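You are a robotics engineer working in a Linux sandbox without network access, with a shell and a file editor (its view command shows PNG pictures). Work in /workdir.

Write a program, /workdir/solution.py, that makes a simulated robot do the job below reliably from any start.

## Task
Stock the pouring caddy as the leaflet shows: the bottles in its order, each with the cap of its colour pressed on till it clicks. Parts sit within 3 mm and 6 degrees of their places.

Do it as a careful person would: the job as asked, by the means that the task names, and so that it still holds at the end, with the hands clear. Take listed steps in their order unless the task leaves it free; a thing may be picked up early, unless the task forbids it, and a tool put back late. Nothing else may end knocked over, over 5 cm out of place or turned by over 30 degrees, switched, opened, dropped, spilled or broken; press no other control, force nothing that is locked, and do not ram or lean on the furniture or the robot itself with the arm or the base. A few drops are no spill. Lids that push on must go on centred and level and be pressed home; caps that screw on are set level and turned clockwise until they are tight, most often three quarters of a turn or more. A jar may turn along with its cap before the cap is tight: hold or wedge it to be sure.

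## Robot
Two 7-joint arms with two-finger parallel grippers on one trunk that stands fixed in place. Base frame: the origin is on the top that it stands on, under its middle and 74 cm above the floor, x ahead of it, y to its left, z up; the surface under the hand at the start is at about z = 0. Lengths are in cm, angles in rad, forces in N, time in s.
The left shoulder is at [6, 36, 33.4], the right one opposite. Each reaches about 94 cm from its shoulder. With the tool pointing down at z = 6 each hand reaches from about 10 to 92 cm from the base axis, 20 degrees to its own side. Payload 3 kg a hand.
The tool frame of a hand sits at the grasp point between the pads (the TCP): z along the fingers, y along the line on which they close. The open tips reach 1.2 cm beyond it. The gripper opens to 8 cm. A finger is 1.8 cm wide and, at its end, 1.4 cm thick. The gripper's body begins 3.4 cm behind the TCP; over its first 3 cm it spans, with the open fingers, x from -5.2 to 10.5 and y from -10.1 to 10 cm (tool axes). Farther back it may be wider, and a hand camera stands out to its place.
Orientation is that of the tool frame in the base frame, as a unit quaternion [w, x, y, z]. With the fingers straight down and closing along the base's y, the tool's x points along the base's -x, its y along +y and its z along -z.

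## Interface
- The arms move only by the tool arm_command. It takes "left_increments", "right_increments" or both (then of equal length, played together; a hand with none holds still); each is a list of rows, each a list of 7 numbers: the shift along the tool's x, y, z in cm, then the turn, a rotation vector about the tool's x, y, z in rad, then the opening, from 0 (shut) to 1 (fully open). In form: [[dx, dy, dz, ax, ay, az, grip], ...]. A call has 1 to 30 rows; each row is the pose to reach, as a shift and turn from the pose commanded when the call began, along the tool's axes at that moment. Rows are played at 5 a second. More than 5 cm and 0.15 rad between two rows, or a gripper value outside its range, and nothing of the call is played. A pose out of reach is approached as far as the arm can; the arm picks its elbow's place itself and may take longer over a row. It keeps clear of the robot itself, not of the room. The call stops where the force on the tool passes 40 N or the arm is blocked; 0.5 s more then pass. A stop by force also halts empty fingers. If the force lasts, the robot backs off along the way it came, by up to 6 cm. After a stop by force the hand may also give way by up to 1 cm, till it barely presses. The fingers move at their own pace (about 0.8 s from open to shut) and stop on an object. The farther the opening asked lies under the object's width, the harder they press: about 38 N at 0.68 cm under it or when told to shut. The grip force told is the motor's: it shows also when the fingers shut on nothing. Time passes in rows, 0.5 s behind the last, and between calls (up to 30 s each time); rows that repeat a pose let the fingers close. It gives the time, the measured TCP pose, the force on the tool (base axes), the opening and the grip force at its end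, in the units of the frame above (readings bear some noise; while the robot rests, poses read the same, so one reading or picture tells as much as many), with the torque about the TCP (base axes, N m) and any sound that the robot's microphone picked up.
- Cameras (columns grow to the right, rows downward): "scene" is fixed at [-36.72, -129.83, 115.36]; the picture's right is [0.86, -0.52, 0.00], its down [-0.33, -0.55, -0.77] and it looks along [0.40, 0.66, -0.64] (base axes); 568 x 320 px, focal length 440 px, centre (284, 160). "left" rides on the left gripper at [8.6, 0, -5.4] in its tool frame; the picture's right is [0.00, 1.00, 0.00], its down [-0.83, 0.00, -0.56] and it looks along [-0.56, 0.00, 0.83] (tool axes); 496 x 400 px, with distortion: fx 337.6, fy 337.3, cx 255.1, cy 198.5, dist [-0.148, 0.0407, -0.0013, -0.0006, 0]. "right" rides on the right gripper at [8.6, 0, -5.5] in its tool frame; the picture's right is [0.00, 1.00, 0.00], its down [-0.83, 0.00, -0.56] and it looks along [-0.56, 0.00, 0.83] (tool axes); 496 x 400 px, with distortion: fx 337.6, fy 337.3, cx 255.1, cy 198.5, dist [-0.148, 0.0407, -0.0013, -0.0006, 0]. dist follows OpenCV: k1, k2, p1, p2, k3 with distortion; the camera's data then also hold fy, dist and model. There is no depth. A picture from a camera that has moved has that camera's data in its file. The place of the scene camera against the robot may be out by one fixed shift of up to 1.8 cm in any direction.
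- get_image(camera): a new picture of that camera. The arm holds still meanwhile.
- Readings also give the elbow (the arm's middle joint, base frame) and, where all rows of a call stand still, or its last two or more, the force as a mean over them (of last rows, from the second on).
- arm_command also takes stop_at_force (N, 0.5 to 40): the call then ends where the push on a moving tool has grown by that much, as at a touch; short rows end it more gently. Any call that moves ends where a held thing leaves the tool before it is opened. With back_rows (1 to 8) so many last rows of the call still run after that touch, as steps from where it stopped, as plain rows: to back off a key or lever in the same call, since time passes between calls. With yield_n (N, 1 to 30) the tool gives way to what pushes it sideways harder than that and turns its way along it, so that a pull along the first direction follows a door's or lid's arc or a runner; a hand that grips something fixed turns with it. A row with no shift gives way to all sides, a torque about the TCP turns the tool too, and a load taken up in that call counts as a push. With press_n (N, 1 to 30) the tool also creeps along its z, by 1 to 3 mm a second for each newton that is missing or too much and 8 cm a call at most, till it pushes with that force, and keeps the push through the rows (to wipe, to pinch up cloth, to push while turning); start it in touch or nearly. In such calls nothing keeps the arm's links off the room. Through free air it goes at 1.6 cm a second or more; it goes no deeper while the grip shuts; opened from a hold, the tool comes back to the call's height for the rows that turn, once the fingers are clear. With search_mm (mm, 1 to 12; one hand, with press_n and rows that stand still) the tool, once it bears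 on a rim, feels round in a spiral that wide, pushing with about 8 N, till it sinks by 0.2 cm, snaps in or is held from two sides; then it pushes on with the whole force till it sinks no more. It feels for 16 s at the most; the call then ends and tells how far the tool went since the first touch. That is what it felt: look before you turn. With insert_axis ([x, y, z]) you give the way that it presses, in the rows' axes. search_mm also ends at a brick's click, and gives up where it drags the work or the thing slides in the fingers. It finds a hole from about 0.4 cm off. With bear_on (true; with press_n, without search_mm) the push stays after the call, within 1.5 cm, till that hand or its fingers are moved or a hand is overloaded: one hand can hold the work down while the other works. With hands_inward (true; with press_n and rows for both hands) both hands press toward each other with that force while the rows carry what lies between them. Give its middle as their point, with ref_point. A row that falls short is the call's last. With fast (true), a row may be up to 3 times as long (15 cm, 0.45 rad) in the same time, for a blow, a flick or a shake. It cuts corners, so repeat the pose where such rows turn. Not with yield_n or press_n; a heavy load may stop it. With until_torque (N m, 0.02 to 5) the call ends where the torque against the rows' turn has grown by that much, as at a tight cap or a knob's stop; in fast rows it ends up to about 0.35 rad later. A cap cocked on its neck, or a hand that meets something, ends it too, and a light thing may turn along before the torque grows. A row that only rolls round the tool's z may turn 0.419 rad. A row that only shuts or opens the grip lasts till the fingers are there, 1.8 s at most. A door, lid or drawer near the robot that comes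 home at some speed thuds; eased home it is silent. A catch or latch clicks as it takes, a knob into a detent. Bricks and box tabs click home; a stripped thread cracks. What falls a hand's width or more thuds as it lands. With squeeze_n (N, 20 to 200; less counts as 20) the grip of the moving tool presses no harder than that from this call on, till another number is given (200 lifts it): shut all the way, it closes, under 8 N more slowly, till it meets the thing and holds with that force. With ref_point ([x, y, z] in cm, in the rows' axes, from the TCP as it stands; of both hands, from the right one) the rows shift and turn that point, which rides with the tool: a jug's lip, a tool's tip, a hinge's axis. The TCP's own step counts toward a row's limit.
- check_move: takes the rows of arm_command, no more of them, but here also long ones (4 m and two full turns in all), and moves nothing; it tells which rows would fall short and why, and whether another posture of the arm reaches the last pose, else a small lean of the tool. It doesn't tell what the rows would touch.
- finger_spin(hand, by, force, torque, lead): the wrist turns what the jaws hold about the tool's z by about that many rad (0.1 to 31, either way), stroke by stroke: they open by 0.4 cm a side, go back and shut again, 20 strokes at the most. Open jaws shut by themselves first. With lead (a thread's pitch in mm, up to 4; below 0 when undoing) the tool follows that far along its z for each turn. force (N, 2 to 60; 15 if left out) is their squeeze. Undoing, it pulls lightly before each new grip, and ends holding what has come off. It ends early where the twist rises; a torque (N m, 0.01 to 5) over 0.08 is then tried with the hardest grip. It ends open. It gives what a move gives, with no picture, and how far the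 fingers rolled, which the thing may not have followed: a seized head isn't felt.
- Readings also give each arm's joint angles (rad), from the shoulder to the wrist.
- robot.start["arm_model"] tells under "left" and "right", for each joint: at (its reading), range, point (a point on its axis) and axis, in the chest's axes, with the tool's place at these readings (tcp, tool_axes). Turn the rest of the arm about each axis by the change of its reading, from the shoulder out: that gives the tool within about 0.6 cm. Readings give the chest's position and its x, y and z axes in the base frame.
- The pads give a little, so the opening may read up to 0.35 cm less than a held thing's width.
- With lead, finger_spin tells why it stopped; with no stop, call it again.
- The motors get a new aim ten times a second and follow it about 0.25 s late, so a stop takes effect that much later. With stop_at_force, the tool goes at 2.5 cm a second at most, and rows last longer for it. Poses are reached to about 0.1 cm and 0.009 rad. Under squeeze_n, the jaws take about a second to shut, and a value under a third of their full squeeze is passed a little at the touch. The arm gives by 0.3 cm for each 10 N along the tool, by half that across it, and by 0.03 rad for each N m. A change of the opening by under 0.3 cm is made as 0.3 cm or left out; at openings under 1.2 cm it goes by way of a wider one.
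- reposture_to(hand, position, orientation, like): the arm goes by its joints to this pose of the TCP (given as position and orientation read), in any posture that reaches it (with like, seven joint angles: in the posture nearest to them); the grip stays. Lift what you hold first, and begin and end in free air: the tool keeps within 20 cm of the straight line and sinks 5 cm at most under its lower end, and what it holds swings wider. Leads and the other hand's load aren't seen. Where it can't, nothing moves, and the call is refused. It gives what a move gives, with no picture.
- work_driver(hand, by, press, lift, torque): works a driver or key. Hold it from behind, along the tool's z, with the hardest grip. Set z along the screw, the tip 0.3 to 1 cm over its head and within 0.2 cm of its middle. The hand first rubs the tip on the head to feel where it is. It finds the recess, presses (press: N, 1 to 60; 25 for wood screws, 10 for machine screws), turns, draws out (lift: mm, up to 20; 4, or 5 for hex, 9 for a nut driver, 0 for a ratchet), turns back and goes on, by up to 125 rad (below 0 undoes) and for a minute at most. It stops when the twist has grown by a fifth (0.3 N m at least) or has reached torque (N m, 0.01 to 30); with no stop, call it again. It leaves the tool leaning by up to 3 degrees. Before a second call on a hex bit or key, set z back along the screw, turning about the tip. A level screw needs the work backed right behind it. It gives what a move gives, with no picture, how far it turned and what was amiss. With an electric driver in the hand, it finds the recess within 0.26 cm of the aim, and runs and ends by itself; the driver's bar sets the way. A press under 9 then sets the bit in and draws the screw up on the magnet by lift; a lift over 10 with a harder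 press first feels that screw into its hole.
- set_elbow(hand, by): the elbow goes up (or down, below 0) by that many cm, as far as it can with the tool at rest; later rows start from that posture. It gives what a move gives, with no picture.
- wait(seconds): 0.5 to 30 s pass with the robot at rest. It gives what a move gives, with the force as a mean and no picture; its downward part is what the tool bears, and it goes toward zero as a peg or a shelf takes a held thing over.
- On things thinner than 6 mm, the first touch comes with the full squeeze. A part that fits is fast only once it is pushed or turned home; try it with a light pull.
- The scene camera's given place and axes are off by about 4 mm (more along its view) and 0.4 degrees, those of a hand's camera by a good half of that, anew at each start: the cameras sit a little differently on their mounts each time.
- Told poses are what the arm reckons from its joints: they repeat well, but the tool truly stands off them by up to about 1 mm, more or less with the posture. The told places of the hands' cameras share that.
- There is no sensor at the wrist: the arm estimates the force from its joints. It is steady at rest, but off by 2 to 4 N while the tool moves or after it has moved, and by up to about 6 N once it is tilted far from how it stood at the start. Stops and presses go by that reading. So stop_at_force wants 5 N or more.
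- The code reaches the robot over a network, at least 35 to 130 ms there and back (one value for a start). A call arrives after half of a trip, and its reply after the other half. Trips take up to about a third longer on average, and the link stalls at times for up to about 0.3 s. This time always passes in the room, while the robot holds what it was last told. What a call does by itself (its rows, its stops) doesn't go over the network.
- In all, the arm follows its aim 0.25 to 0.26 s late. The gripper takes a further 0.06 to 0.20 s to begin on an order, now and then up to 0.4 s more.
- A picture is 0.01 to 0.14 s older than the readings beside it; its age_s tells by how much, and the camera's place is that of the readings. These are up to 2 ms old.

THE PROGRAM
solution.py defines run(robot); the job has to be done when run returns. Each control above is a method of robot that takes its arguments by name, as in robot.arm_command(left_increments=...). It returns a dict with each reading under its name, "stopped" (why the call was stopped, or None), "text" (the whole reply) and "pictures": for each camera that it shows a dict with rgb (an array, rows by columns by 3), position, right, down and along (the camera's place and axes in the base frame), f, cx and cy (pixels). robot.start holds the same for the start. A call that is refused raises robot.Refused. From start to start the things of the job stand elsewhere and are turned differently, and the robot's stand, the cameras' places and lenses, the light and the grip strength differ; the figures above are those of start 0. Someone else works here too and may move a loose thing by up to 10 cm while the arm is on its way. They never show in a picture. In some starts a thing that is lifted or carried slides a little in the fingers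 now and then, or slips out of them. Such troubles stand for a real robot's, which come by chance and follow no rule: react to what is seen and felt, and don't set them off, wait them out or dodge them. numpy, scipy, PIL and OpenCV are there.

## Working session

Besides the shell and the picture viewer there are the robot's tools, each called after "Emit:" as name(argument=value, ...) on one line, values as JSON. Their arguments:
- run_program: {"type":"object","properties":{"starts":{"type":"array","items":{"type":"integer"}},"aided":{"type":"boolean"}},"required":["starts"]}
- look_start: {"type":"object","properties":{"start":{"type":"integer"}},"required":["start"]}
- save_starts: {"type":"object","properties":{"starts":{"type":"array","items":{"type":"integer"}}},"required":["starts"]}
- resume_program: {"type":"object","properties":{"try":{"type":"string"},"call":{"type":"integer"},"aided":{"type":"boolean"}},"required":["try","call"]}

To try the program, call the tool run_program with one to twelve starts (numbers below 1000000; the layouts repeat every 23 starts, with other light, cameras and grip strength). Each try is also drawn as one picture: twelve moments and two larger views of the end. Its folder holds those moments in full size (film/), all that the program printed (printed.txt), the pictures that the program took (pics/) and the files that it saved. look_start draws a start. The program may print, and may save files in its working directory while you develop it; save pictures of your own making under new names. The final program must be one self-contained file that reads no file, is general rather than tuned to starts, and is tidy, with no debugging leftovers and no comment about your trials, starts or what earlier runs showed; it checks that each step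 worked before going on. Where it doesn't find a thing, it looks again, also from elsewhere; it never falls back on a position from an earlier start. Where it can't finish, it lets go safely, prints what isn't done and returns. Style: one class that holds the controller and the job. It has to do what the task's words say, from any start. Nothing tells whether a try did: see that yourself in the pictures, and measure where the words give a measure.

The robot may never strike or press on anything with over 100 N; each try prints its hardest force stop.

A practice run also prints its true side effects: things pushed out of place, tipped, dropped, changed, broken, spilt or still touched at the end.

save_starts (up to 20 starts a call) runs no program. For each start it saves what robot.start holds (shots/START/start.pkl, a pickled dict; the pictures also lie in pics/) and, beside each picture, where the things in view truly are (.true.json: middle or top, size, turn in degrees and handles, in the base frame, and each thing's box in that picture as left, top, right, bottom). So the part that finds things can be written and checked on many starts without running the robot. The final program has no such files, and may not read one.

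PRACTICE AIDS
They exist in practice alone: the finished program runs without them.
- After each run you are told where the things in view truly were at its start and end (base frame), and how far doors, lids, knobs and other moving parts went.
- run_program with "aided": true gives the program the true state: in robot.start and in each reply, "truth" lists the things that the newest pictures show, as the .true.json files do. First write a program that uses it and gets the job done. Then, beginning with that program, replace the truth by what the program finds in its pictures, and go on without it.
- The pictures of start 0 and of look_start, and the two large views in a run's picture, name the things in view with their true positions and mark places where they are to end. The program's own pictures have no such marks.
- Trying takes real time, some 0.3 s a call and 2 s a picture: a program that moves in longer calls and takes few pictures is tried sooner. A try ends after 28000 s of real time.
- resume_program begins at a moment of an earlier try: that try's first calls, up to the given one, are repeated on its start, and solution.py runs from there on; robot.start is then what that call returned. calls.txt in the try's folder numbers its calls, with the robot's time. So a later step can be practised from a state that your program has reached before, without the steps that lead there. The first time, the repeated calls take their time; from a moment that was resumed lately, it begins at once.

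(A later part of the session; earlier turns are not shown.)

```bash
cd /workdir && cat src/40_vision.py
```

```text
# ------------------------------------------------------------------------------------ vision

# A tone is (log red/green, log blue/green, log brightness), taken against the table's own tone.
WOOD = np.array([0.17, -0.29, 5.1])
# Glossy things mirror the table, so each colour lies on a ray from it: the ray's end, where on it
# the colour sets in, and its range of brightness.
COLOURS = {
    "green": ((-0.43, -0.20), 0.35, (-2, 2)), "red": ((0.78, 0.18), 0.30, (-2, 2)),
    "yellow": ((-0.03, -0.75), 0.35, (-0.9, 2)), "purple": ((0.08, 0.82), 0.45, (-2, 2)),
    "orange": ((0.12, -0.30), 0.45, (-0.9, 2)), "blue": ((-0.52, 0.58), 0.55, (-2, 2)),
    "pink": ((0.36, 0.52), 0.45, (-2, 2)), "sky": ((-0.38, 0.43), 0.68, (-2, 2)),
    "teal": ((-0.64, 0.21), 0.40, (-2, 2)), "white": ((-0.15, 0.24), 0.55, (-0.6, 2)),
    "black": ((-0.14, 0.30), 0.55, (-3, -0.5)), "brown": ((0.02, 0.17), 0.40, (-3, -0.2))}
MUTED = ("white", "black", "brown")
CELL = 0.4  # Side of a cell in maps of the table.
CLEAR_AHEAD = 49  # Beside the table, furniture is assumed from this far ahead on.
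Fit = namedtuple("Fit", "score pose")


def tones_of(rgb):
    logs = np.log(rgb + 10)
    return np.stack([logs[..., 0] - logs[..., 1], logs[..., 2] - logs[..., 1], logs.mean(-1)], axis=-1)


def ramp(values, middle, width):
    return np.clip((values - middle) / width + 0.5, 0, 1)


def likeness(tones, colour):
    """How much tones are like a colour, from 0 to 1."""
    if colour == "wood":
        return ramp(-norm(tones[..., :2]), -0.12, 0.06) * ramp(tones[..., 2], -0.9, 0.3)
    end, onset, (darkest, lightest) = COLOURS[colour]
    length = np.hypot(*end)
    along = (tones[..., 0] * end[0] + tones[..., 1] * end[1]) / length
    aside = (tones[..., 0] * end[1] - tones[..., 1] * end[0]) / length
    like = ramp(along / length, onset, 0.25) * ramp(0.06 + 0.17 * along - np.abs(aside), 0, 0.08)
    if colour in MUTED:
        like *= ramp(-along, -length - 0.14, 0.08)
    return like * ramp(tones[..., 2], darkest, 0.2) * ramp(-tones[..., 2], -lightest, 0.2)


@dataclass(eq=False)
class Picture:
    """A hand camera's picture, with the tool's pose and the parts of the robot that may hide things."""
    data: dict
    hand: str
    tool: np.ndarray
    mount: np.ndarray
    robot: list
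    wood: np.ndarray = field(default_factory=WOOD.copy)

    @property
    def eye(self):
        return (self.tool @ self.mount)[:3, 3]

    @cached_property
    def rgb(self):
        return cv2.GaussianBlur(np.asarray(self.data["rgb"], np.float32), (0, 0), 0.6)

    def project(self, points):
        x, y, depth = carry(inverse(self.tool @ self.mount), points).T
        x, y = (np.clip(value / np.maximum(depth, 1e-3), -3, 3) for value in (x, y))
        k1, k2, p1, p2, k3 = self.data["dist"]
        r2 = x * x + y * y
        gain = 1 + r2 * (k1 + r2 * (k2 + r2 * k3)) + 2 * (p1 * y + p2 * x)
        return np.c_[(x * gain + p2 * r2) * self.data["f"] + self.data["cx"], (y * gain + p1 * r2) * self.data["fy"] + self.data["cy"]]

    def shows(self, points, solids=()):
        """Which points are in the frame and not hidden by the robot or by the solids."""
        pixels = self.project(points)
        shown = ((pixels > 3) & (pixels < np.array(np.shape(self.data["rgb"])[1::-1]) - 4)).all(1)
        for hiders, grow in ((self.robot, 0.15), (solids, -0.07)):
            if len(hiders) and shown.any():
                shown[shown] = ~Solids(hiders).hide(self.eye, points[shown], grow)
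        return shown

    def sample(self, pixels):
        flat = pixels.reshape(-1, 2).astype(np.float32)
        rows = np.resize(flat, (len(flat) // 512 + 1, 512, 2))
        values = cv2.remap(self.rgb, rows, None, cv2.INTER_LINEAR, borderMode=cv2.BORDER_REPLICATE)
        return values.reshape(-1, 3)[:len(flat)].reshape(*pixels.shape[:-1], 3)

    def tones(self, points):
        return tones_of(self.sample(self.project(points))) - self.wood

    def balance(self, solids):
        """Measures the table's tone in this picture's light."""
        points = table_grid((0, self.eye[1] - 40), (46, self.eye[1] + 40), 1.0).reshape(-1, 3)
        tones = tones_of(self.sample(self.project(points[self.shows(points, solids)])))
        for width in (0.16, 0.12, 0.08):
            near = tones[norm(tones[:, :2] - self.wood[:2]) < width]
            if len(near) > 60:
                self.wood = np.median(near[near[:, 2] > np.percentile(near[:, 2], 80) - 0.35], axis=0)


def table_grid(low, high, cell=CELL):
    return np.stack(np.meshgrid(np.arange(low[0], high[0], cell), np.arange(low[1], high[1], cell), 0.0, indexing="ij"), -1)[:, :, 0]


def outline(picture, thing, solids):
    """Where the thing's edges should be seen: points, their outward normals in the picture, their parts."""
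    eye = carry(inverse(thing.pose), [picture.eye])[0]
    pieces = []
    for index, part in enumerate(thing.shape.parts):
        ahead = unit(np.clip(eye, part.points.min(0), part.points.max(0)) - eye)
        right = unit(np.cross(ahead, (0.31, 0.53, 0.79)))
        rays = (part.points - eye) @ np.c_[right, np.cross(ahead, right), ahead]
        hull = cv2.convexHull(np.float32(1000 * rays[:, :2] / rays[:, 2:]), returnPoints=False).ravel()
        corners = part.points[np.r_[hull, hull[0]]]
        sides = np.diff(corners, axis=0)
        run = np.r_[0, np.cumsum(norm(np.cross(sides, unit(corners[:-1] + sides / 2 - eye))))]
        step = max(3 * norm(part.points.mean(0) - eye) / picture.data["f"], run[-1] / 130)
        places = np.interp(np.arange(step / 2, run[-1], step), run, np.arange(len(run)))
        side = places.astype(int)
        pieces.append((corners[side] + sides[side] * (places - side)[:, None], unit(sides[side]), np.full(len(side), index)))
    points, tangents, parts = (np.concatenate(column) for column in zip(*pieces))
    points, tangents = carry(thing.pose, points), tangents @ thing.pose[:3, :3].T
    shown = picture.shows(points, list(solids) + thing.solids)
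    points, tangents = points[shown], tangents[shown]
    along = unit(picture.project(points + 0.01 * tangents) - picture.project(points))
    return points, np.c_[along[:, 1], -along[:, 0]], parts[shown]


def edge_profiles(picture, thing, points, normals, parts, span):
    """Along each normal, pixel by pixel: how much the picture has the wanted edge, and its exact offset."""
    offsets = np.arange(-span - 5, span + 6)
    pixels = picture.project(points)[:, None] + offsets[:, None] * normals[:, None]
    sideways = np.c_[-normals[:, 1], normals[:, 0]][:, None]
    rgb = sum(picture.sample(pixels + step * sideways) for step in (-1.3, 0, 1.3)) / 3
    change = np.gradient(rgb, axis=1)
    slope = norm(change)
    before, here, after = slope[:, 4:-6], slope[:, 5:-5], slope[:, 6:-4]
    strength = here / (rgb[:, 5:-5].mean(-1) + 40)
    scores = strength ** 2 / (strength ** 2 + 0.04 ** 2) * (0.8 + 0.2 * np.tanh(strength / 0.2)) * (here >= before) * (here > after)
    for index, part in enumerate(thing.shape.parts):
        own = parts == index
        if part.light:
            scores[own] *= np.where(change[own, 5:-5].sum(-1) * part.light < 0, 1, 0.2)
        if part.colour:
            like = likeness(tones_of(rgb[own]) - picture.wood, thing.colour if part.colour == "own" else part.colour)
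            inside, outside = np.maximum(like[:, 1:-9], like[:, 3:-7]), like[:, 8:-2]
            scores[own] *= (0.3 + 0.7 * inside) * (1 - 0.7 * outside)
    return scores, offsets[5:-5] + 0.5 * (before - after) / np.minimum(before - 2 * here + after, -1e-6)


def fit(thing, pictures, solids, spread, axes=np.eye(4)):
    """The pose in which the thing's edges match the pictures best, and how well, from 0 to 1.

    spread tells how far the present pose may be off: shifts along and turns about the axes,
    which pass through the thing's middle unless they are given with an origin of their own.
    """
    pivot = axes if axes[:3, 3].any() else shift(*thing.middle) @ axes
    spread, start, moved = np.array(spread, float), thing.pose, np.zeros(6)
    for first in (True, False, False):
        thing = replace(thing, pose=pivot @ motion(moved * spread) @ inverse(pivot) @ start)
        nudges = [pivot @ motion(step) @ inverse(pivot) for step in 1e-3 * np.diag(spread)]
        seen = [(picture, *outline(picture, thing, solids)) for picture in pictures if picture.shows(thing.probes).any()]
        seen = [view for view in seen if len(view[1]) > 10]
        if not seen:
            return Fit(0.0, start)
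        jacobian = np.vstack([np.transpose([((picture.project(carry(nudge, points)) - picture.project(points)) * normals).sum(1) * 1e3
                                            for nudge in nudges]) for picture, points, normals, _ in seen])
        span = int(np.clip(2.5 * norm(jacobian).max(), 5, 40)) if first else 5
        scores, offsets = (np.vstack(column) for column in zip(*(edge_profiles(view[0], thing, *view[1:], span) for view in seen)))
        rows, step = np.arange(len(scores)), np.zeros(6)
        if first:
            guesses = np.random.default_rng(0).normal(size=(1200, 6)) * np.linspace(0, 1.5, 1200)[:, None] * (spread > 0)
            blurred = ndimage.grey_dilation(scores, structure=-0.9 / (1 + span / 4) * np.abs(np.arange(-span // 3, span // 3 + 1))[None])
            columns = np.clip(np.rint(guesses @ jacobian.T).astype(int) + span, 0, 2 * span)
            step = guesses[np.argmax(blurred[rows, columns].mean(1) - 0.004 * norm(guesses) ** 2)]
        for width in (2.5, 2.0, 1.5, 1.2, 1.0):
            pull = scores * np.exp(-0.5 * ((offsets - (jacobian @ step)[:, None]) / width) ** 2)
            weights, targets = pull.max(1), offsets[rows, pull.argmax(1)]
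            weighted = jacobian.T * weights / 1.5 ** 2
            step = np.linalg.solve(weighted @ jacobian + np.eye(6), weighted @ targets - moved)
        moved = moved + step
    return Fit(weights.sum() / (len(weights) + 5), pivot @ motion(moved * spread) @ inverse(pivot) @ start)


def sight(thing, pictures, solids, spread, axes=np.eye(4)):
    """Like fit, with a score that also counts how well the thing's colour fills its outline."""
    found = fit(thing, pictures, solids, spread, axes)
    probes = carry(found.pose, thing.shape.probes)
    fill = np.concatenate([likeness(picture.tones(probes), thing.colour)[picture.shows(probes, solids)] for picture in pictures])
    return found._replace(score=found.score * fill.sum() / (len(fill) + 1))


def sliding(thing, reach):
    """The spread of a thing that may have slid and turned on a level surface."""
    is_round = thing.shape.spins == ROUND and abs(thing.pose[2, 2]) > 0.9
    return reach, reach, 0, 0, 0, 0 if is_round else reach / (0.4 + 0.6 * thing.shape.radius)


def colour_map(pictures, colour, grid, height, solids):
    """How like the colour the pictures show the grid's points, raised to a height; nan where none shows them."""
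    points, coarse = grid + height * UP, grid[::2, ::2] + height * UP
    total, seen = np.zeros((2, *grid.shape[:2]), np.float32)
    for picture in pictures:
        shown = picture.shows(coarse.reshape(-1, 3), solids).reshape(coarse.shape[:2]).repeat(2, 0).repeat(2, 1)
        shown = shown[:grid.shape[0], :grid.shape[1]]
        if shown.any():
            total[shown] += likeness(picture.tones(points[shown]), colour)
            seen += shown
    return total / np.where(seen, seen, np.nan)


def best_footprints(votes, grid, corners, angles, count):
    """The poses on the grid in which a footprint has most votes inside it and fewest around it."""
    size = int(norm(corners[:, :2]).max() / CELL) + 4
    scores = []
    for angle in angles:
        cells = carry(turn("z", angle), corners)[:, 1::-1] / CELL + size
        inside = cv2.fillConvexPoly(np.zeros((2 * size + 1,) * 2, np.float32), cv2.convexHull(np.int32(cells * 16)), 1, shift=4)
        ring = cv2.dilate(inside, np.ones((7, 7))) - cv2.dilate(inside, np.ones((3, 3)))
        scores.append(cv2.filter2D(np.nan_to_num(votes), -1, inside / inside.sum() - ring / ring.sum(), borderType=cv2.BORDER_CONSTANT))
    best, angle = np.max(scores, axis=0), np.take(angles, np.argmax(scores, axis=0))
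    peaks = np.argwhere((best == ndimage.maximum_filter(best, 9)) & (best > max(0.08, 0.4 * best.max())))
    return [shift(*grid[i, j]) @ turn("z", angle[i, j]) for i, j in sorted(peaks.tolist(), key=lambda peak: -best[tuple(peak)])[:count]]


def likely_poses(thing, rest, pictures, grid, solids, count):
    """The poses of that rest in which the pictures have the thing's colour."""
    corners = carry(rest, thing.shape.points)
    votes = colour_map(pictures, thing.colour, grid, corners[:, 2].min() + min(np.ptp(corners[:, 2]) / 2, 4), solids)
    steps = 1 if thing.shape.spins == ROUND and abs(rest[2, 2]) > 0.9 else int(6 + thing.shape.radius)
    flips = around(1 if thing.shape.spins > 1 and rest[2, 2] > 0.9 or thing.shape is CAP else 2)
    return [pose @ turn("z", flip) @ rest for pose in best_footprints(votes, grid, corners, around(steps) / 2, count) for flip in flips]


def bore_depth(picture, cap, end, solids):
    """How much darker the middle of a cap's end is than its rim; None if the picture does not show that end."""
    ring = lathe((0.65, end))
    points = carry(cap.pose, np.vstack([ring, lathe((0.2, end))]))
    outward = cap.pose[:3, 2] * np.sign(end - cap.shape.middle[2])
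    if unit(picture.eye - points.mean(0)) @ outward < 0.35 or not picture.shows(points, solids).all():
        return None
    brightness = picture.tones(points)[:, 2]
    return np.percentile(brightness[:len(ring)], 30) - np.median(brightness[len(ring):])


def chart_table(pictures, grid, solids):
    """From where the table's wood shows: its free cells, and solids for the walls and for strange things."""
    wood = colour_map(pictures, "wood", grid, 0, [solid._replace(pad=1.5) for solid in solids])
    speck = cv2.getStructuringElement(cv2.MORPH_ELLIPSE, (9, 9))
    low, high = np.percentile(grid[ndimage.binary_opening(wood > 0.5, speck)], (0.05, 99.95), axis=0)
    table = ((grid >= low) & (grid <= high)).all(-1)
    labels, count = ndimage.label(ndimage.binary_opening(table & (wood < 0.5), speck))
    room = [box((high[0], -200, 0), (200, 200, 200)), box((CLEAR_AHEAD, high[1], 0), (200, 200, 200)),
            box((CLEAR_AHEAD, -200, 0), (200, low[1], 200))]
    for label in range(1, count + 1):
        middle, size, degrees = cv2.minAreaRect(np.float32(grid[labels == label][:, :2]))
        if (labels == label).sum() * CELL ** 2 > 15:
            room.append(Solid(shift(*middle, 3) @ turn("z", np.radians(degrees)), np.array([*size, 6]) / 2, False, 0.7))
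    return table & np.isfinite(wood) & (labels == 0), room
```

```bash
cd /workdir && cat src/50_motion.py src/60_seeing.py
```

```text
# ------------------------------------------------------------------------ controller and job

CRUISE = 13.5  # Height above which hands and loads cross the table.
ATTEMPTS = 8
# Until the room has been seen, the arms keep out of the far part of the table and from beside it.
UNSEEN_ROOM = [box((64, -200, 0), (200, 200, 200)), box((CLEAR_AHEAD, -200, 0), (200, 200, 30)),
               box((CLEAR_AHEAD, 44, 0), (200, 200, 200)), box((CLEAR_AHEAD, -200, 0), (200, -44, 200))]
# A way to bring a hand straight down on a thing in that pose: from which posture, with the other arm in which.
Reach = namedtuple("Reach", "cost hand grip pose posture park")
Load = namedtuple("Load", "thing hand grip")


class Setback(Exception):
    """A step did not work."""


class CaddyStocker:
    """Drives the robot and does the job."""

    def __init__(self, robot):
        self.robot = robot
        self.reading = dict(robot.start)
        self.rng = np.random.default_rng(0)
        self.opening = dict.fromkeys(HANDS, FULL_GAP)
        self.mount = {hand: CAMERA.copy() for hand in HANDS}
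        self.wood = dict.fromkeys(HANDS, WOOD)
        self.pad_views = {hand: [] for hand in HANDS}
        self.shunned = {hand: [] for hand in HANDS}
        self.caddy, self.rack, self.leaflet = Thing(CADDY, "brown"), Thing(RACK, "wood"), Thing(LEAFLET, "white")
        self.stock = stock_list(self.caddy)
        self.things = [self.caddy, self.rack, self.leaflet, *self.stock]
        self.way_out = {}
        self.last_seen = {}
        self.done = set()
        self.room_solids = UNSEEN_ROOM
        self.grid = self.free = None
        self.load = None

    # ---- talking to the robot

    def call(self, control, **arguments):
        """Runs a control and returns why it was stopped, if it was."""
        try:
            reply = getattr(self.robot, control)(**arguments)
        except self.robot.Refused as refusal:
            raise Setback(f"{control} was refused: {refusal}") from refusal
        self.reading.update(reply)
        return reply["stopped"]

    def read(self, hand, name):
        return np.array(self.reading[f"{hand}_{name}"], float)

    def tool(self, hand):
        pose = shift(*self.read(hand, "position"))
        pose[:3, :3] = Rotation.from_quat(np.roll(self.read(hand, "orientation"), -1)).as_matrix()
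        return pose

    def posture(self, hand):
        return self.read(hand, "joint angles")

    def play(self, hand, steps, **options):
        rows = [[*map(float, step), self.opening[hand] / FULL_GAP] for step in steps]
        return self.call("arm_command", **{f"{hand}_increments": rows}, **options)

    def glide(self, hand, *goals, stride=3.0, **options):
        """Moves the tool along straight lines through the goals, by at most stride for each row."""
        rows, start = [np.zeros(6)], inverse(self.tool(hand))
        for goal in goals:
            way = six_of(start @ goal) - rows[-1]
            count = int(max(norm(way[:3]) / stride, norm(way[3:]) / 0.1)) + 1
            rows += list(rows[-1] + np.linspace(0, way, min(count, 30 // len(goals)) + 1)[1:])
        return self.play(hand, rows[1:], **options)

    def set_fingers(self, hand, opening, **options):
        self.opening[hand] = float(np.clip(opening, 0, FULL_GAP))
        self.play(hand, [np.zeros(6)], **options)

    # ---- planning motions

    def solids(self, *without):
        return [solid for thing in self.things if thing.pose is not None and thing not in without for solid in thing.solids]

    def scene(self, hand, other, level, *without):
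        """All that an arm must keep clear of, with the other arm in that posture and the table's top at that level."""
        return Solids(TRUNK + arm_solids(OTHER[hand], other) + self.room_solids + self.solids(*without) + [floor_at(level)])

    def spheres(self, hand):
        """The hand, with its load."""
        spheres = hand_spheres(self.opening[hand])
        return with_load(spheres, self.load.thing, self.load.grip) if self.load and self.load.hand == hand else spheres

    def is_at(self, hand, posture):
        return np.abs(self.posture(hand) - posture).max() < 0.2

    def parks(self, hand):
        """Where the arm can wait, the nearest first."""
        return sorted(PARKS, key=lambda park: norm(park - self.posture(hand)))

    def effort(self, hand, postures):
        """The cost of going to each posture; high for those that the robot would not take before."""
        costs = posture_cost(postures, self.posture(hand)) + 0.5 * (not self.is_at(OTHER[hand], self.parks(OTHER[hand])[0]))
        return costs + sum(4 * (np.abs(postures - shunned).max(1) < 0.4) for shunned in self.shunned[hand])

    def room(self, hand, postures, scene, spheres):
        """For each posture the gap to the scene and to the arm itself, beyond what is the least allowed."""
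        frames = link_frames(hand, postures)
        wrist, wrist_radii = link_spheres(frames, (5, 6))
        upper, upper_radii = link_spheres(frames, (1, 2))
        gripper = carry(frames[:, 8], spheres[:, :3])
        far, far_radii = np.hstack([wrist[:, 3:], gripper[:, ::3]]), np.r_[wrist_radii[3:], spheres[::3, 3]]
        own = norm(far[:, :, None] - upper[:, None]) - far_radii[:, None] - upper_radii
        fore = norm(gripper[:, 7:, None] - wrist[:, None, :5]) - spheres[7:, 3, None] - wrist_radii[:5]
        return np.min([scene.room(*link_spheres(frames, range(2, 7))) - 0.8, scene.room(gripper, spheres[:, 3]),
                       own.min((1, 2)), fore.min((1, 2), initial=Solids.FAR)], axis=0)

    def route(self, hand, goal):
        """Postures from the present one to the goal between which the arm can swing freely, high over the table."""
        start, spheres = self.posture(hand), self.spheres(hand)
        scenes = self.scene(hand, self.posture(OTHER[hand]), 0), Solids([floor_at(CRUISE - 1.5)])
        vias = (start + self.rng.uniform(size=(600, 1)) * (goal - start)
                + self.rng.normal(size=(600, 7)) * np.linspace(0.15, 0.9, 600)[:, None] * (1, 1, 0.6, 1, 0.6, 0.7, 1))
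        end_room = [self.room(hand, np.array([start, goal]), scene, spheres) for scene in scenes]

        def passable(a, b):
            path = np.linspace(a, b, int(np.abs(b - a).max() / 0.035) + 2)
            away = np.abs(path[:, None] - (start, goal)).max(2)
            wanted = [np.minimum(1.5, (room - slack + 4 * away).min(1)) for room, slack in zip(end_room, (0.1, 1.0))]
            return all((self.room(hand, path[first::5], scene, spheres) >= least[first::5]).all()
                       for first in (2, 4, 0, 1, 3) if first < len(path) for scene, least in zip(scenes, wanted))

        if passable(start, goal):
            return [start, goal]
        vias = vias[limit_room(vias).min(1) > 0.1]
        nodes = np.vstack([goal, vias[np.min([self.room(hand, vias, scene, spheres) for scene in scenes], axis=0) > 2.5][:150]])
        to_goal = norm(nodes - goal) + 0.5 * (np.arange(len(nodes)) > 0)
        queue, reached = [(0.0, 0.0, -1, ())], set()
        for _ in range(2500):
            if not queue:
                break
            _, length, node, trail = heapq.heappop(queue)
            points = [start] + [nodes[index] for index in trail]
            if node in reached or trail and not passable(*points[-2:]):
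                continue
            if node == 0:
                return points
            reached.add(node)
            lengths = length + norm(nodes - points[-1]) + 0.5
            for index, total in enumerate(lengths):
                heapq.heappush(queue, (total + 3 * to_goal[index], total, index, trail + (index,)))
        raise Setback(f"no free way for the {hand} arm")

    def swing(self, hand, goal):
        points = self.route(hand, goal)
            for posture in np.linspace(a, b, int(np.abs(b - a)[:6].max() / 0.9) + 2)[1:]:
                pose = tool_at(hand, posture)
                stopped = self.call("reposture_to", hand=hand, position=pose[:3, 3].tolist(), like=posture.tolist(),
                                    orientation=np.roll(Rotation.from_matrix(pose[:3, :3]).as_quat(), 1).tolist())
                if stopped:
                    raise Setback(stopped)

    def park(self, hand, posture):
        for _ in range(3):
            with suppress(Setback):
                if not self.is_at(hand, posture):
                    self.swing(hand, posture)
        if not self.is_at(hand, posture):
            raise Setback(f"the {hand} arm cannot get out of the way")

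    def travel(self, hand, goal, park):
        """Parks the other arm and brings this one to a posture."""
        self.park(OTHER[hand], park)
        try:
            self.swing(hand, goal)
        except Setback:
            self.shunned[hand].append(goal)
            raise

    def come_down(self, hand, goal, height):
        """Brings a hand to that height over the goal and notes the way back."""
        self.way_out.setdefault(hand, (goal[2, 3] + height, self.tool(hand)[:3, 3]))
        if stopped := self.glide(hand, shift(z=height) @ goal, stride=1.5):
            raise Setback(stopped)

    def rise(self, hand):
        """Takes a hand back the way it came down: straight up, then to where it began."""
        if hand in self.way_out:
            (level, start), tool = self.way_out.pop(hand), self.tool(hand)
            self.glide(hand, shift(z=max(level - tool[2, 3], 0)) @ tool, shift(*start - tool[:3, 3]) @ tool, stride=1.2)

    # ---- seeing

    def calibrate(self, hand, data):
        """Measures how the camera sits on its hand, from where it shows the open pads."""
        self.pad_views[hand].append(Picture(data, hand, np.eye(4), CAMERA, []))
        found = fit(Thing(PADS, "black", np.eye(4)), self.pad_views[hand], [], (0.14, 0.14, 0.3, 0.0015, 0.0015, 0.0015), CAMERA)
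        if found.score > 0.5:
            self.mount[hand][:] = inverse(found.pose) @ CAMERA

    def picture(self, hand):
        self.call("wait", seconds=0.5)
        data = self.robot.get_image(camera=hand)["pictures"][hand]
        tool, gap = self.tool(hand), self.read(hand, "finger_gap")
        if gap > FULL_GAP - 0.05 and len(self.pad_views[hand]) < 5:
            self.calibrate(hand, data)
        arms = arm_solids(OTHER[hand], self.posture(OTHER[hand])) + arm_solids(hand, self.posture(hand), False)[:12]
        picture = Picture(data, hand, tool, self.mount[hand], finger_solids(tool, gap) + TRUNK + arms, self.wood[hand])
        picture.balance(self.solids())
        self.wood[hand] = picture.wood
        return picture

    def look(self, points, distance, slants, headings=around(12), without=(), earlier=()):
        """A picture from the place that shows most of the points, away from where the earlier ones were taken."""
        eyes = np.array([shift(*points.mean(0)) @ turn("z", angle) @ turn("y", -slant) @ shift(z=distance)
                         for slant in slants for angle in headings]) @ DOWN @ turn("z", np.pi / 2)
        tools, solids = eyes @ inverse(CAMERA), self.solids(*without)
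        shown = np.array([replace(self.pad_views["left"][0], tool=tool, robot=TRUNK + finger_solids(tool, FULL_GAP))
                         .shows(points, solids).mean() for tool in tools])
        view_costs = 8 * (1 - shown) + sum(4 * np.exp(-3 * norm(eyes[:, :3, 3] - old.eye) / distance) for old in earlier)
        for _ in range(4):
            options = []
            for hand in [self.load.hand] if self.load else HANDS:
                postures, index = solve_postures(hand, tools, 33)
                costs = self.effort(hand, postures) + view_costs[index]
                scene = self.scene(hand, self.parks(OTHER[hand])[0], CRUISE - 1.5)
                for batch in np.array_split(np.argsort(costs), len(costs) // 150 + 1) if len(costs) else ():
                    free = batch[self.room(hand, postures[batch], scene, self.spheres(hand)) > 1.5]
                    if len(free):
                        options.append((costs[free[0]], hand, postures[free[0]]))
                        break
            if options:
                _, hand, posture = min(options)
                with suppress(Setback):
                    self.travel(hand, posture, self.parks(OTHER[hand])[0])
                    return self.picture(hand)
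        raise Setback("no place to look from")

    def overview(self, places, distance, earlier=()):
        """Pictures of the table around each of the places that can be looked at."""
        pictures = []
        for place in places:
            points = table_grid(np.subtract(place, 0.4 * distance), np.add(place, 0.45 * distance), 0.1 * distance).reshape(-1, 3)
            with suppress(Setback):
                pictures.append(self.look(points, distance, (0, 0.25, 0.5), earlier=earlier))
        return pictures

    def move(self, thing, pose):
        """Notes a thing's pose, or with None that it is lost; what is in or on it goes along."""
        for rider in self.things:
            if rider.base is thing and rider.pose is not None:
                self.move(rider, None if pose is None else pose @ inverse(thing.pose) @ rider.pose)
        if thing.pose is not None:
            self.last_seen[thing] = thing.middle
        thing.pose = pose

    def spot(self, thing, pictures, grid, fallen=False):
        """Searches the pictures for a thing that lies somewhere on the grid; tells if it is there."""
        solids, sightings = self.solids(thing), []
        for level, rest in itertools.product((0,), thing.shape.rests) if fallen else [(0, thing.shape.rests[0])]:
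            for pose in likely_poses(thing, shift(z=level) @ rest, pictures, grid, solids, 3):
                guess = replace(thing, pose=pose)
                sightings.append(sight(guess, pictures, solids, sliding(guess, 0.5)))
        best = max(sightings, key=lambda sighting: sighting.score, default=None)
        if best and best.score > thing.shape.sure:
            self.move(thing, best.pose)
            thing.base = None
        return thing.pose is not None

    def spot_leaflet(self, pictures, grid):
        """Finds the leaflet's stand by the strip of table that its foot covers."""
        covered = 1 - 2 * colour_map(pictures, "wood", grid, 0, self.solids())
        poses = best_footprints(covered, grid, LEAFLET.points, np.linspace(-0.3, 0.3, 31), 1)
        self.leaflet.pose = poses[0] if poses else None

    def spot_rack(self, pictures, grid):
        """Finds the rack by its dividers, and with it all that stands in it."""
        solids, sightings = self.solids(), []
        divider = Thing(DIVIDER, "teal")
        for pose in likely_poses(divider, shift(z=0.5), pictures, grid, solids, 2):
            pose = fit(replace(divider, pose=pose), pictures, solids, (0.4, 0.4, 0, 0, 0, 0.15)).pose
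            for flip, slot in itertools.product((0, np.pi), RACK_SLOTS[:2]):
                guess = replace(self.rack, pose=pose @ turn("z", flip) @ inverse(slot))
                sightings.append(sight(guess, pictures, solids, (0.3, 0.3, 0, 0, 0, 0.06)))
        best = max(sightings, key=lambda sighting: sighting.score, default=None)
        if best and best.score > RACK.sure:
            self.rack.pose = best.pose
            for thing, slot in zip((thing for thing in self.stock if thing.shape in (DIVIDER, STIRRER)), RACK_SLOTS):
                if thing.base is self.rack or thing not in self.last_seen:
                    thing.pose, thing.base = best.pose @ slot, self.rack

    def survey(self):
        """Finds the caddy, then the leaflet, the stock and the bounds of the room."""
        pictures = []
        for place in itertools.product((27, 40, 15), (12, -15, 42, -42)):
            pictures += self.overview([place], 48)
            if pictures and self.spot(self.caddy, pictures, table_grid((0, -70), (60, 80))):
                break
        else:
            raise Setback("the caddy was not found")
        y = self.caddy.middle[1]
        self.grid = table_grid((-6, y - 70), (80, y + 70))
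        places = [(x, y + side) for side, rows in zip((42, 14, -14, -42), itertools.cycle(((18, 50), (50, 18)))) for x in rows]
        pictures += self.overview(places, 46)
        self.move(self.caddy, fit(self.caddy, pictures, [], sliding(self.caddy, 0.3)).pose)
        near = self.grid[:, 40:-30]
        self.spot_leaflet(pictures, table_grid((36, y - 40), (64, y + 40)))
        self.spot_rack(pictures, near)
        for thing in sorted(self.stock, key=lambda thing: (thing.shape is CAP, -thing.shape.sure)):
            if thing.shape not in (DIVIDER, STIRRER):
                self.spot(thing, pictures, near)
        self.free, room = chart_table(pictures, self.grid, self.solids())
        self.room_solids = room + (UNSEEN_ROOM[1:2] if self.leaflet.pose is None else [])

    def find(self, thing):
        """Looks for a lost thing: around where it was last, then all over the table, from ever new places."""
        y = self.grid[..., 1].mean()
        rounds = [([self.last_seen[thing][:2]], 36)] * 3 * (thing in self.last_seen)
        rounds += [([(x, y + side)], 40) for side in (0, -20, 20, -40, 40) for x in (12, 34, 56)]
        pictures = []
        for places, distance in rounds:
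            pictures += self.overview(places, distance, pictures)
            if not pictures:
                continue
            if thing.base is self.rack or thing is self.rack or thing.shape in (DIVIDER, STIRRER) and thing not in self.last_seen:
                self.spot_rack(pictures, self.grid)
            elif not (thing.host and thing.host.pose is not None and self.is_near_seat(thing, pictures)):
                self.spot(thing, pictures, self.grid[:, 30:-20], fallen=True)
            if thing.pose is not None:
                return
        raise Setback(f"the {thing} was not found")

    def is_near_seat(self, thing, pictures):
        """Tells if the pictures show the thing in its seat or stuck on its way in, and notes its pose if so."""
        solids = self.solids(thing)
        best = max((sight(replace(thing, pose=shift(z=height) @ thing.goal), pictures, solids, (0.12, 0.12, 0.4, 0.03, 0.03, 0.03 * (thing.shape.spins < ROUND)))
                    for height in (0, thing.shape.entry / 2, thing.shape.entry)), key=lambda sighting: sighting.score)
        if best.score > 0.7 * thing.shape.sure:
            self.move(thing, best.pose)
            thing.base = thing.host
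        return best.score > 0.7 * thing.shape.sure

    def review(self, picture):
        """Refits the loose things in a picture, and finds those again that someone has moved."""
        lost = []
        for thing in self.things:
            if thing.pose is None or thing.base or thing is self.leaflet:
                continue
            solids = self.solids(thing) + (self.held().solids if self.load else [])
            if picture.shows(thing.probes, solids).mean() > 0.7 and norm(picture.eye - thing.middle) < 40:
                found = sight(thing, [picture], solids, sliding(thing, 0.3))
                if found.score > 0.5 * thing.shape.sure:
                    self.move(thing, found.pose)
                else:
                    lost.append(thing)
        for thing in lost:
            self.move(thing, None)
        if lost:
            raise Setback(f"the {lost[0]} is no longer where it was")

    def face_cap(self, cap):
        """Finds out which end of a lying cap is the open one."""
        pictures, evidence = [], 0.0
        for _ in range(4):
            headings = heading(cap.pose[:3, 2]) + np.add.outer((0, np.pi), (0, -0.3, 0.3, -0.6, 0.6)).ravel()
            pictures.append(self.look(cap.probes, 27, (0.6, 0.75), headings, [cap], pictures))
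            self.review(pictures[-1])
            for end, sign in ((0, 1), (2.4, -1)):
                depth = bore_depth(pictures[-1], cap, end, self.solids(cap))
                evidence += 0 if depth is None else sign * (depth - 0.15)
            if abs(evidence) > 0.1:
                break
        if evidence < 0:
            cap.pose = cap.pose @ shift(z=2.4) @ turn("x", np.pi)
```

```bash
cd /workdir && cat src/70_handling.py src/80_job.py
```

```text
    # ---- planning picks and places

    def reach(self, hand, grip, thing, poses, costs=(0.0,)):
        """The cheapest way to hold the thing by that grip in one of the poses, if there is one."""
        poses = (np.array(poses)[:, None] @ thing.shape.turns).reshape(-1, 4, 4)
        tools = poses @ grip.pose
        costs = np.repeat(costs, thing.shape.spins) + grip.cost + 3 * np.abs(tools[:, 2, 1])
        spheres = hand_spheres(opening_for(grip))
        centres = carry(tools, spheres[:, :3])
        usable = np.flatnonzero((tools[:, 2, 2] < -0.4) & ((centres[..., 2] - spheres[:, 3]).min(1) > 0.05))
        scene = Solids(TRUNK + self.room_solids + self.solids(thing))
        for part, least, wanted in ((slice(len(HAND_SPHERES)), 0.3, 0.8), (slice(len(HAND_SPHERES), None), 0.05, 0.3)):
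            if len(usable):
                gaps = scene.room(np.hstack([centres[usable, part] + height * UP for height in (0, 1.2, 2.5, 4.5)]), np.tile(spheres[part, 3], 4))
                costs[usable] += 3 * np.exp(-np.maximum(gaps, 0) / wanted)
                usable = usable[gaps > least]
        if not len(usable):
            return None
        postures, index = solve_postures(hand, tools[usable], 41)
        costs = costs[usable[index]] + self.effort(hand, postures)
        best = np.argsort(costs)[:400]
        for park in self.parks(OTHER[hand]) if len(best) else ():
            if found := self.descent(hand, grip, thing, park, postures[best], poses[usable[index[best]]], costs[best]):
                return found
        return None

    def descent(self, hand, grip, thing, park, postures, poses, costs):
        """Of the postures that hold the thing in the poses, the cheapest to which the arm can come down."""
        scene, spheres = self.scene(hand, park, 0, thing), hand_spheres(opening_for(grip))
        gaps = self.room(hand, postures, scene, spheres[:7])
        if gaps.max() <= 0:
            return None
        postures, poses, costs = (values[gaps > 0] for values in (postures, poses, costs + 2 * np.exp(-np.maximum(gaps, 0) / 1.5)))
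        loaded, tools = with_load(spheres, thing, grip), poses @ grip.pose
        full = CRUISE - (carry(tools[0], loaded[:, :3])[:, 2] - loaded[:, 3]).min()
        heights = np.linspace(0, max(full, 7), 13)
        beyond = np.maximum(heights - thing.shape.clearing, 0)
        outward = unit((tools - ARM_FOOT[hand])[:, :3, 3] * (1, 1, 0))
        for extra, slant in enumerate((0 * outward, -tools[:, :3, 2] * (1, 1, 0), outward, 2 * outward - 0.5 * UP, np.eye(3)[0] + 0 * outward)):
            paths, counts = shifted(hand, postures, heights[:, None, None] * UP + beyond[:, None, None] * slant)
            totals, found = costs + 0.15 * (len(heights) - counts), []
            hopeful = [option for option in np.argsort(totals) if counts[option] > 4]
            for option in hopeful[:8] + hopeful[8::6]:
                if found and totals[option] > min(found)[0]:
                    break
                path = paths[option, :counts[option]]
                gaps = np.where(beyond[:len(path)] > 0, self.room(hand, path, scene, loaded), self.room(hand, path, scene, spheres))
                path = path[:np.argmin(np.r_[gaps > np.linspace(0, 0.8, 13)[:len(path)], False])]
                if len(path) > 4:
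                    to_thing = self.room(hand, path, Solids(replace(thing, pose=poses[option]).solids), spheres)
                    free = np.flatnonzero((np.minimum(gaps[:len(path)], to_thing) > 1.5) & (beyond[:len(path)] > 0))
                    if len(free):
                        found.append((costs[option] + 0.15 * (len(heights) - 1 - free[-1]), option, free[-1]))
            if found:
                cost, option, top = min(found)
                return Reach(cost + min(extra, 1), hand, grip, poses[option], paths[option, top], park)
        return None

    def loose_grips(self, cap):
        """Ways to snatch a cap out of a corner, whichever way it lies."""
        yaws, tilts, offsets = self.rng.uniform((0, 0, -0.5), (2 * np.pi, 0.87, 0.5), (1500, 3)).T
        tools = shift(*cap.middle + 0.6 * UP) @ turn("z", yaws) @ turn("y", tilts) @ DOWN
        tools[:, :3, 3] += offsets[:, None] * unit(tools[:, :3, 0] * (1, 1, 0))
        spheres = hand_spheres(3.7)
        gaps = Solids(TRUNK + self.room_solids + self.solids(cap)).room(carry(tools, spheres[:, :3]), spheres[:, 3])
        return [Grip(inverse(cap.pose) @ tool, 2.8, 5, True) for tool in tools[gaps > min(0.5 * gaps.max(), 1)][:25]]

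    def reach_seat(self, hand, grip, thing):
        """Like reach, for the thing's seat; what slides in far may be let go above it."""
        drops = np.arange(0, max(thing.shape.entry - 1.5, 0.1), 0.5)
        return None if grip.loose else self.reach(hand, grip, thing, [shift(z=drop) @ thing.goal for drop in drops], drops)

    def free_places(self, thing, near):
        """Places on the table where the thing can be put down, the roomy and near ones first."""
        clearance = CELL * ndimage.distance_transform_edt(np.pad(self.free, 1))[1:-1:10, 1:-1:10].ravel()
        places = self.grid[::10, ::10].reshape(-1, 3)
        clear = Solids(self.solids(thing) + TRUNK).room(places[:, None] + UP, np.array([3.0])) + 3
        clearance = np.minimum(clearance, clear + 4 * (clear > 7.9))
        order = np.argsort(norm(places - near) - 4 * clearance + np.abs(places[:, 0] - 35))
        chosen = []
        for place in places[order][clearance[order] > min(thing.shape.radius, 4) + 2]:
            if all(norm(place - other) > 9 for other in chosen):
                chosen.append(place)
        return chosen[:10]

    def reach_stopover(self, hand, grip, thing, finishers):
        """A way to put the thing down so that one of the finishers, a hand and a grip, can take it on."""
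        options = []
        for place in self.free_places(thing, thing.goal[:3, 3]):
            for rest in thing.shape.rests[:2]:
                for angle in around(1 if thing.shape.spins == ROUND and rest[2, 2] > 0.9 else 8):
                    pose = shift(*place) @ turn("z", angle) @ rest
                    put = self.reach(hand, grip, thing, [pose])
                    takes = put and [take.cost for finisher in finishers if (take := self.reach(*finisher, thing, [pose]))]
                    if takes or put and not finishers:
                        options.append(put._replace(cost=put.cost + min(takes, default=0)))
            if len(options) > 2:
                break
        return min(options, key=lambda option: option.cost, default=None)

    def finishers(self, thing):
        """The hands and grips with which the thing can be seated."""
        return [(hand, grip) for hand in HANDS for grip in thing.shape.grips if self.reach_seat(hand, grip, thing)]

    def plan_pick(self, thing):
        """The best way to take the thing: so that it can be seated at once, else by way of a stopover."""
        picks, direct = [], []
        for grip, hand in itertools.product(sorted(thing.shape.grips, key=lambda grip: grip.cost), HANDS):
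            if direct and 2 * grip.cost + 2 > min(direct)[0]:
                break
            if pick := self.reach(hand, grip, thing, [thing.pose]):
                picks.append(pick)
                if put := self.reach_seat(hand, grip, thing):
                    direct.append((pick.cost + put.cost, len(picks) - 1))
        if direct:
            return picks[min(direct)[1]]
        if thing.shape is CAP and all(pick.cost > 9 for pick in picks):
            picks += filter(None, (self.reach(hand, grip, thing, [thing.pose]) for grip in self.loose_grips(thing) for hand in HANDS))
        finishers = self.finishers(thing)
        for pick in sorted(picks, key=lambda pick: pick.cost)[:4] if finishers else ():
            if self.reach_stopover(pick.hand, pick.grip, thing, finishers):
                return pick
        raise Setback(f"neither hand can take the {thing} to its place")

    # ---- picking and placing

    def held(self):
        """The load, as it is now in the hand."""
        return replace(self.load.thing, pose=self.tool(self.load.hand) @ inverse(self.load.grip.pose))

    def settle(self, hand, goal, point):
        """Nudges the tool until a point that rides with it is where it would be with the tool at the goal."""
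        for _ in range(4):
            tool = self.tool(hand)
            miss = (carry(goal, [point]) - carry(tool, [point]))[0]
            if norm(miss * (1, 1, 0.4)) < 0.045:
                break
            self.glide(hand, shift(*0.8 * miss) @ tool)

    def check_load(self):
        thing, hand, grip = self.load
        if not max(grip.width - (1.5 if grip.loose else 0.5), 0.08) < self.read(hand, "finger_gap") < grip.width + 0.3:
            self.last_seen[thing] = self.held().middle
            self.load = None
            raise Setback(f"the {thing} is not in the fingers")

    def pick(self, thing):
        _, hand, grip, pose, posture, park = self.plan_pick(thing)
        hold = inverse(thing.pose) @ pose @ grip.pose
        self.travel(hand, posture, park)
        self.review(self.picture(hand))
        if norm(thing.middle - carry(pose, [thing.shape.middle])[0]) > 0.7:
            raise Setback(f"the {thing} has shifted")
        self.opening[hand] = opening_for(grip)
        self.come_down(hand, thing.pose @ hold, thing.shape.clearing)
        self.review(self.picture(hand))
        goal = thing.pose @ hold
        if stopped := self.glide(hand, shift(z=thing.shape.clearing - 0.5) @ goal, goal, stride=0.7, stop_at_force=7):
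            raise Setback(stopped)
        self.settle(hand, goal, np.zeros(3))
        slack = inverse(goal) @ self.tool(hand)
        self.set_fingers(hand, 0, squeeze_n=200 if thing.shape is CAP else 20)
        self.load = Load(thing, hand, grip._replace(pose=grip.pose @ shift(slack[0, 3], 0, slack[2, 3])))
        self.move(thing, None)
        thing.base = None
        self.check_load()
        self.rise(hand)
        self.check_load()

    def aim(self, host):
        """Looks at the load and at what it goes into, and corrects where both are taken to be."""
        thing, hand, grip = self.load
        picture = self.picture(hand)
        self.check_load()
        found = sight(self.held(), [picture], self.solids(), (0.12, 0.04, 0.25, 0.012, 0.03, 0.012 * (thing.shape.spins < ROUND)), picture.tool)
        if found.score > 0.4 * thing.shape.sure and not grip.loose:
            self.load = Load(thing, hand, grip._replace(pose=inverse(found.pose) @ picture.tool))
        self.review(picture)
        if host and host.base:
            spread = np.add(sliding(host, 0.1), (0, 0, 0.05, 0, 0, 0))
            self.move(host, fit(host, [picture], self.solids(host) + self.held().solids, spread).pose)

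    def place(self, put, host):
        """Brings the load down as planned, into the host or onto the table, and lets go."""
        thing, hand, _ = self.load
        local = inverse(host.pose) @ put.pose if host else put.pose
        entry = thing.shape.entry - (put.pose - thing.goal)[2, 3] if host else 0
        self.travel(hand, put.posture, put.park)
        for height in (thing.shape.clearing, entry + 0.35):
            self.aim(host)
            pose = host.pose @ local if host else local
            self.come_down(hand, pose @ self.load.grip.pose, height)
        self.settle(hand, shift(z=height) @ pose @ self.load.grip.pose, inverse(self.load.grip.pose)[:3, 3])
        self.glide(hand, shift(z=pose[2, 3] - self.held().pose[2, 3] - 0.1) @ self.tool(hand), stride=0.4, stop_at_force=7)
        self.check_load()
        down = (-self.tool(hand)[2, :3]).tolist()
        if host and self.held().pose[2, 3] - pose[2, 3] > min(0.8, entry / 2):
            self.play(hand, np.zeros((2, 6)), press_n=8, search_mm=4, insert_axis=down)
            self.check_load()
        if self.held().pose[2, 3] - pose[2, 3] > max(0.4, min(0.8, entry / 2)):
            raise Setback(f"the {thing} does not go in")
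        if host and thing.shape is CAP:
            self.glide(hand, shift(z=-1.5) @ self.tool(hand), stride=0.15, stop_at_force=25)
            self.glide(hand, shift(z=0.3) @ self.tool(hand))
        self.set_fingers(hand, opening_for(self.load.grip))
        self.load = None
        thing.pose, thing.base = thing.goal if host else pose, host
        self.rise(hand)

    def deliver(self):
        thing, hand, grip = self.load
        if put := self.reach_seat(hand, grip, thing):
            self.place(put, thing.host)
            return
        put = self.reach_stopover(hand, grip, thing, self.finishers(thing))
        if not put:
            raise Setback(f"there is no place for the {thing}")
        self.place(put, None)

    # ---- the job

    def is_seated(self, thing, pictures):
        if not self.is_near_seat(thing, pictures):
            self.move(thing, None)
            return False
        off = inverse(thing.goal) @ thing.pose
        return norm(off[:3, 3]) < 0.35 and lean(off) < 0.09

    def recover(self):
        """Gets the hands clear of the table after a setback."""
        for hand in HANDS:
            if self.load and self.load.hand == hand:
                with suppress(Setback):
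                    self.check_load()
            if not self.load and self.opening[hand] == 0:
                self.set_fingers(hand, max(self.read(hand, "finger_gap") + 0.8, 1.3))
            self.rise(hand)
            if not self.load and self.opening[hand] < FULL_GAP:
                self.set_fingers(hand, FULL_GAP)

    def step(self, thing):
        """Takes the thing one move nearer to its seat."""
        for other in self.things:
            if other.pose is None and (other in self.last_seen or other is thing) and not (self.load and self.load.thing is other):
                self.find(other)
        if not self.load:
            if thing.shape is CAP and abs(thing.pose[2, 2]) < 0.5:
                self.face_cap(thing)
            self.pick(thing)
        hand = self.load.hand
        self.deliver()
        self.set_fingers(hand, FULL_GAP)
        if thing.base is thing.host and self.is_seated(thing, [self.picture(hand)]):
            self.done.add(thing)

    def put_in(self, thing):
        for _ in range(ATTEMPTS):
            try:
                self.step(thing)
            except Setback as setback:
                print(f"{thing}: {setback}")
                self.recover()
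            if thing in self.done:
                return

    def start_up(self):
        """Lifts both hands and draws them back from whatever stands ahead."""
        for hand in HANDS:
            self.calibrate(hand, self.robot.start["pictures"][hand])
            pose = self.tool(hand)
            pose[2, 3] = max(pose[2, 3], 39)
            self.glide(hand, pose)
            pose[0, 3] = min(pose[0, 3], 44)
            self.glide(hand, pose)

    def work(self):
        self.start_up()
        self.survey()
        for thing in self.stock:
            if thing.host is self.caddy or thing.host in self.done:
                self.put_in(thing)
        for thing in self.stock:
            if thing not in self.done:
                print(f"Not done: the {thing} is not in its place.")


def run(robot):
    CaddyStocker(robot).work()
```

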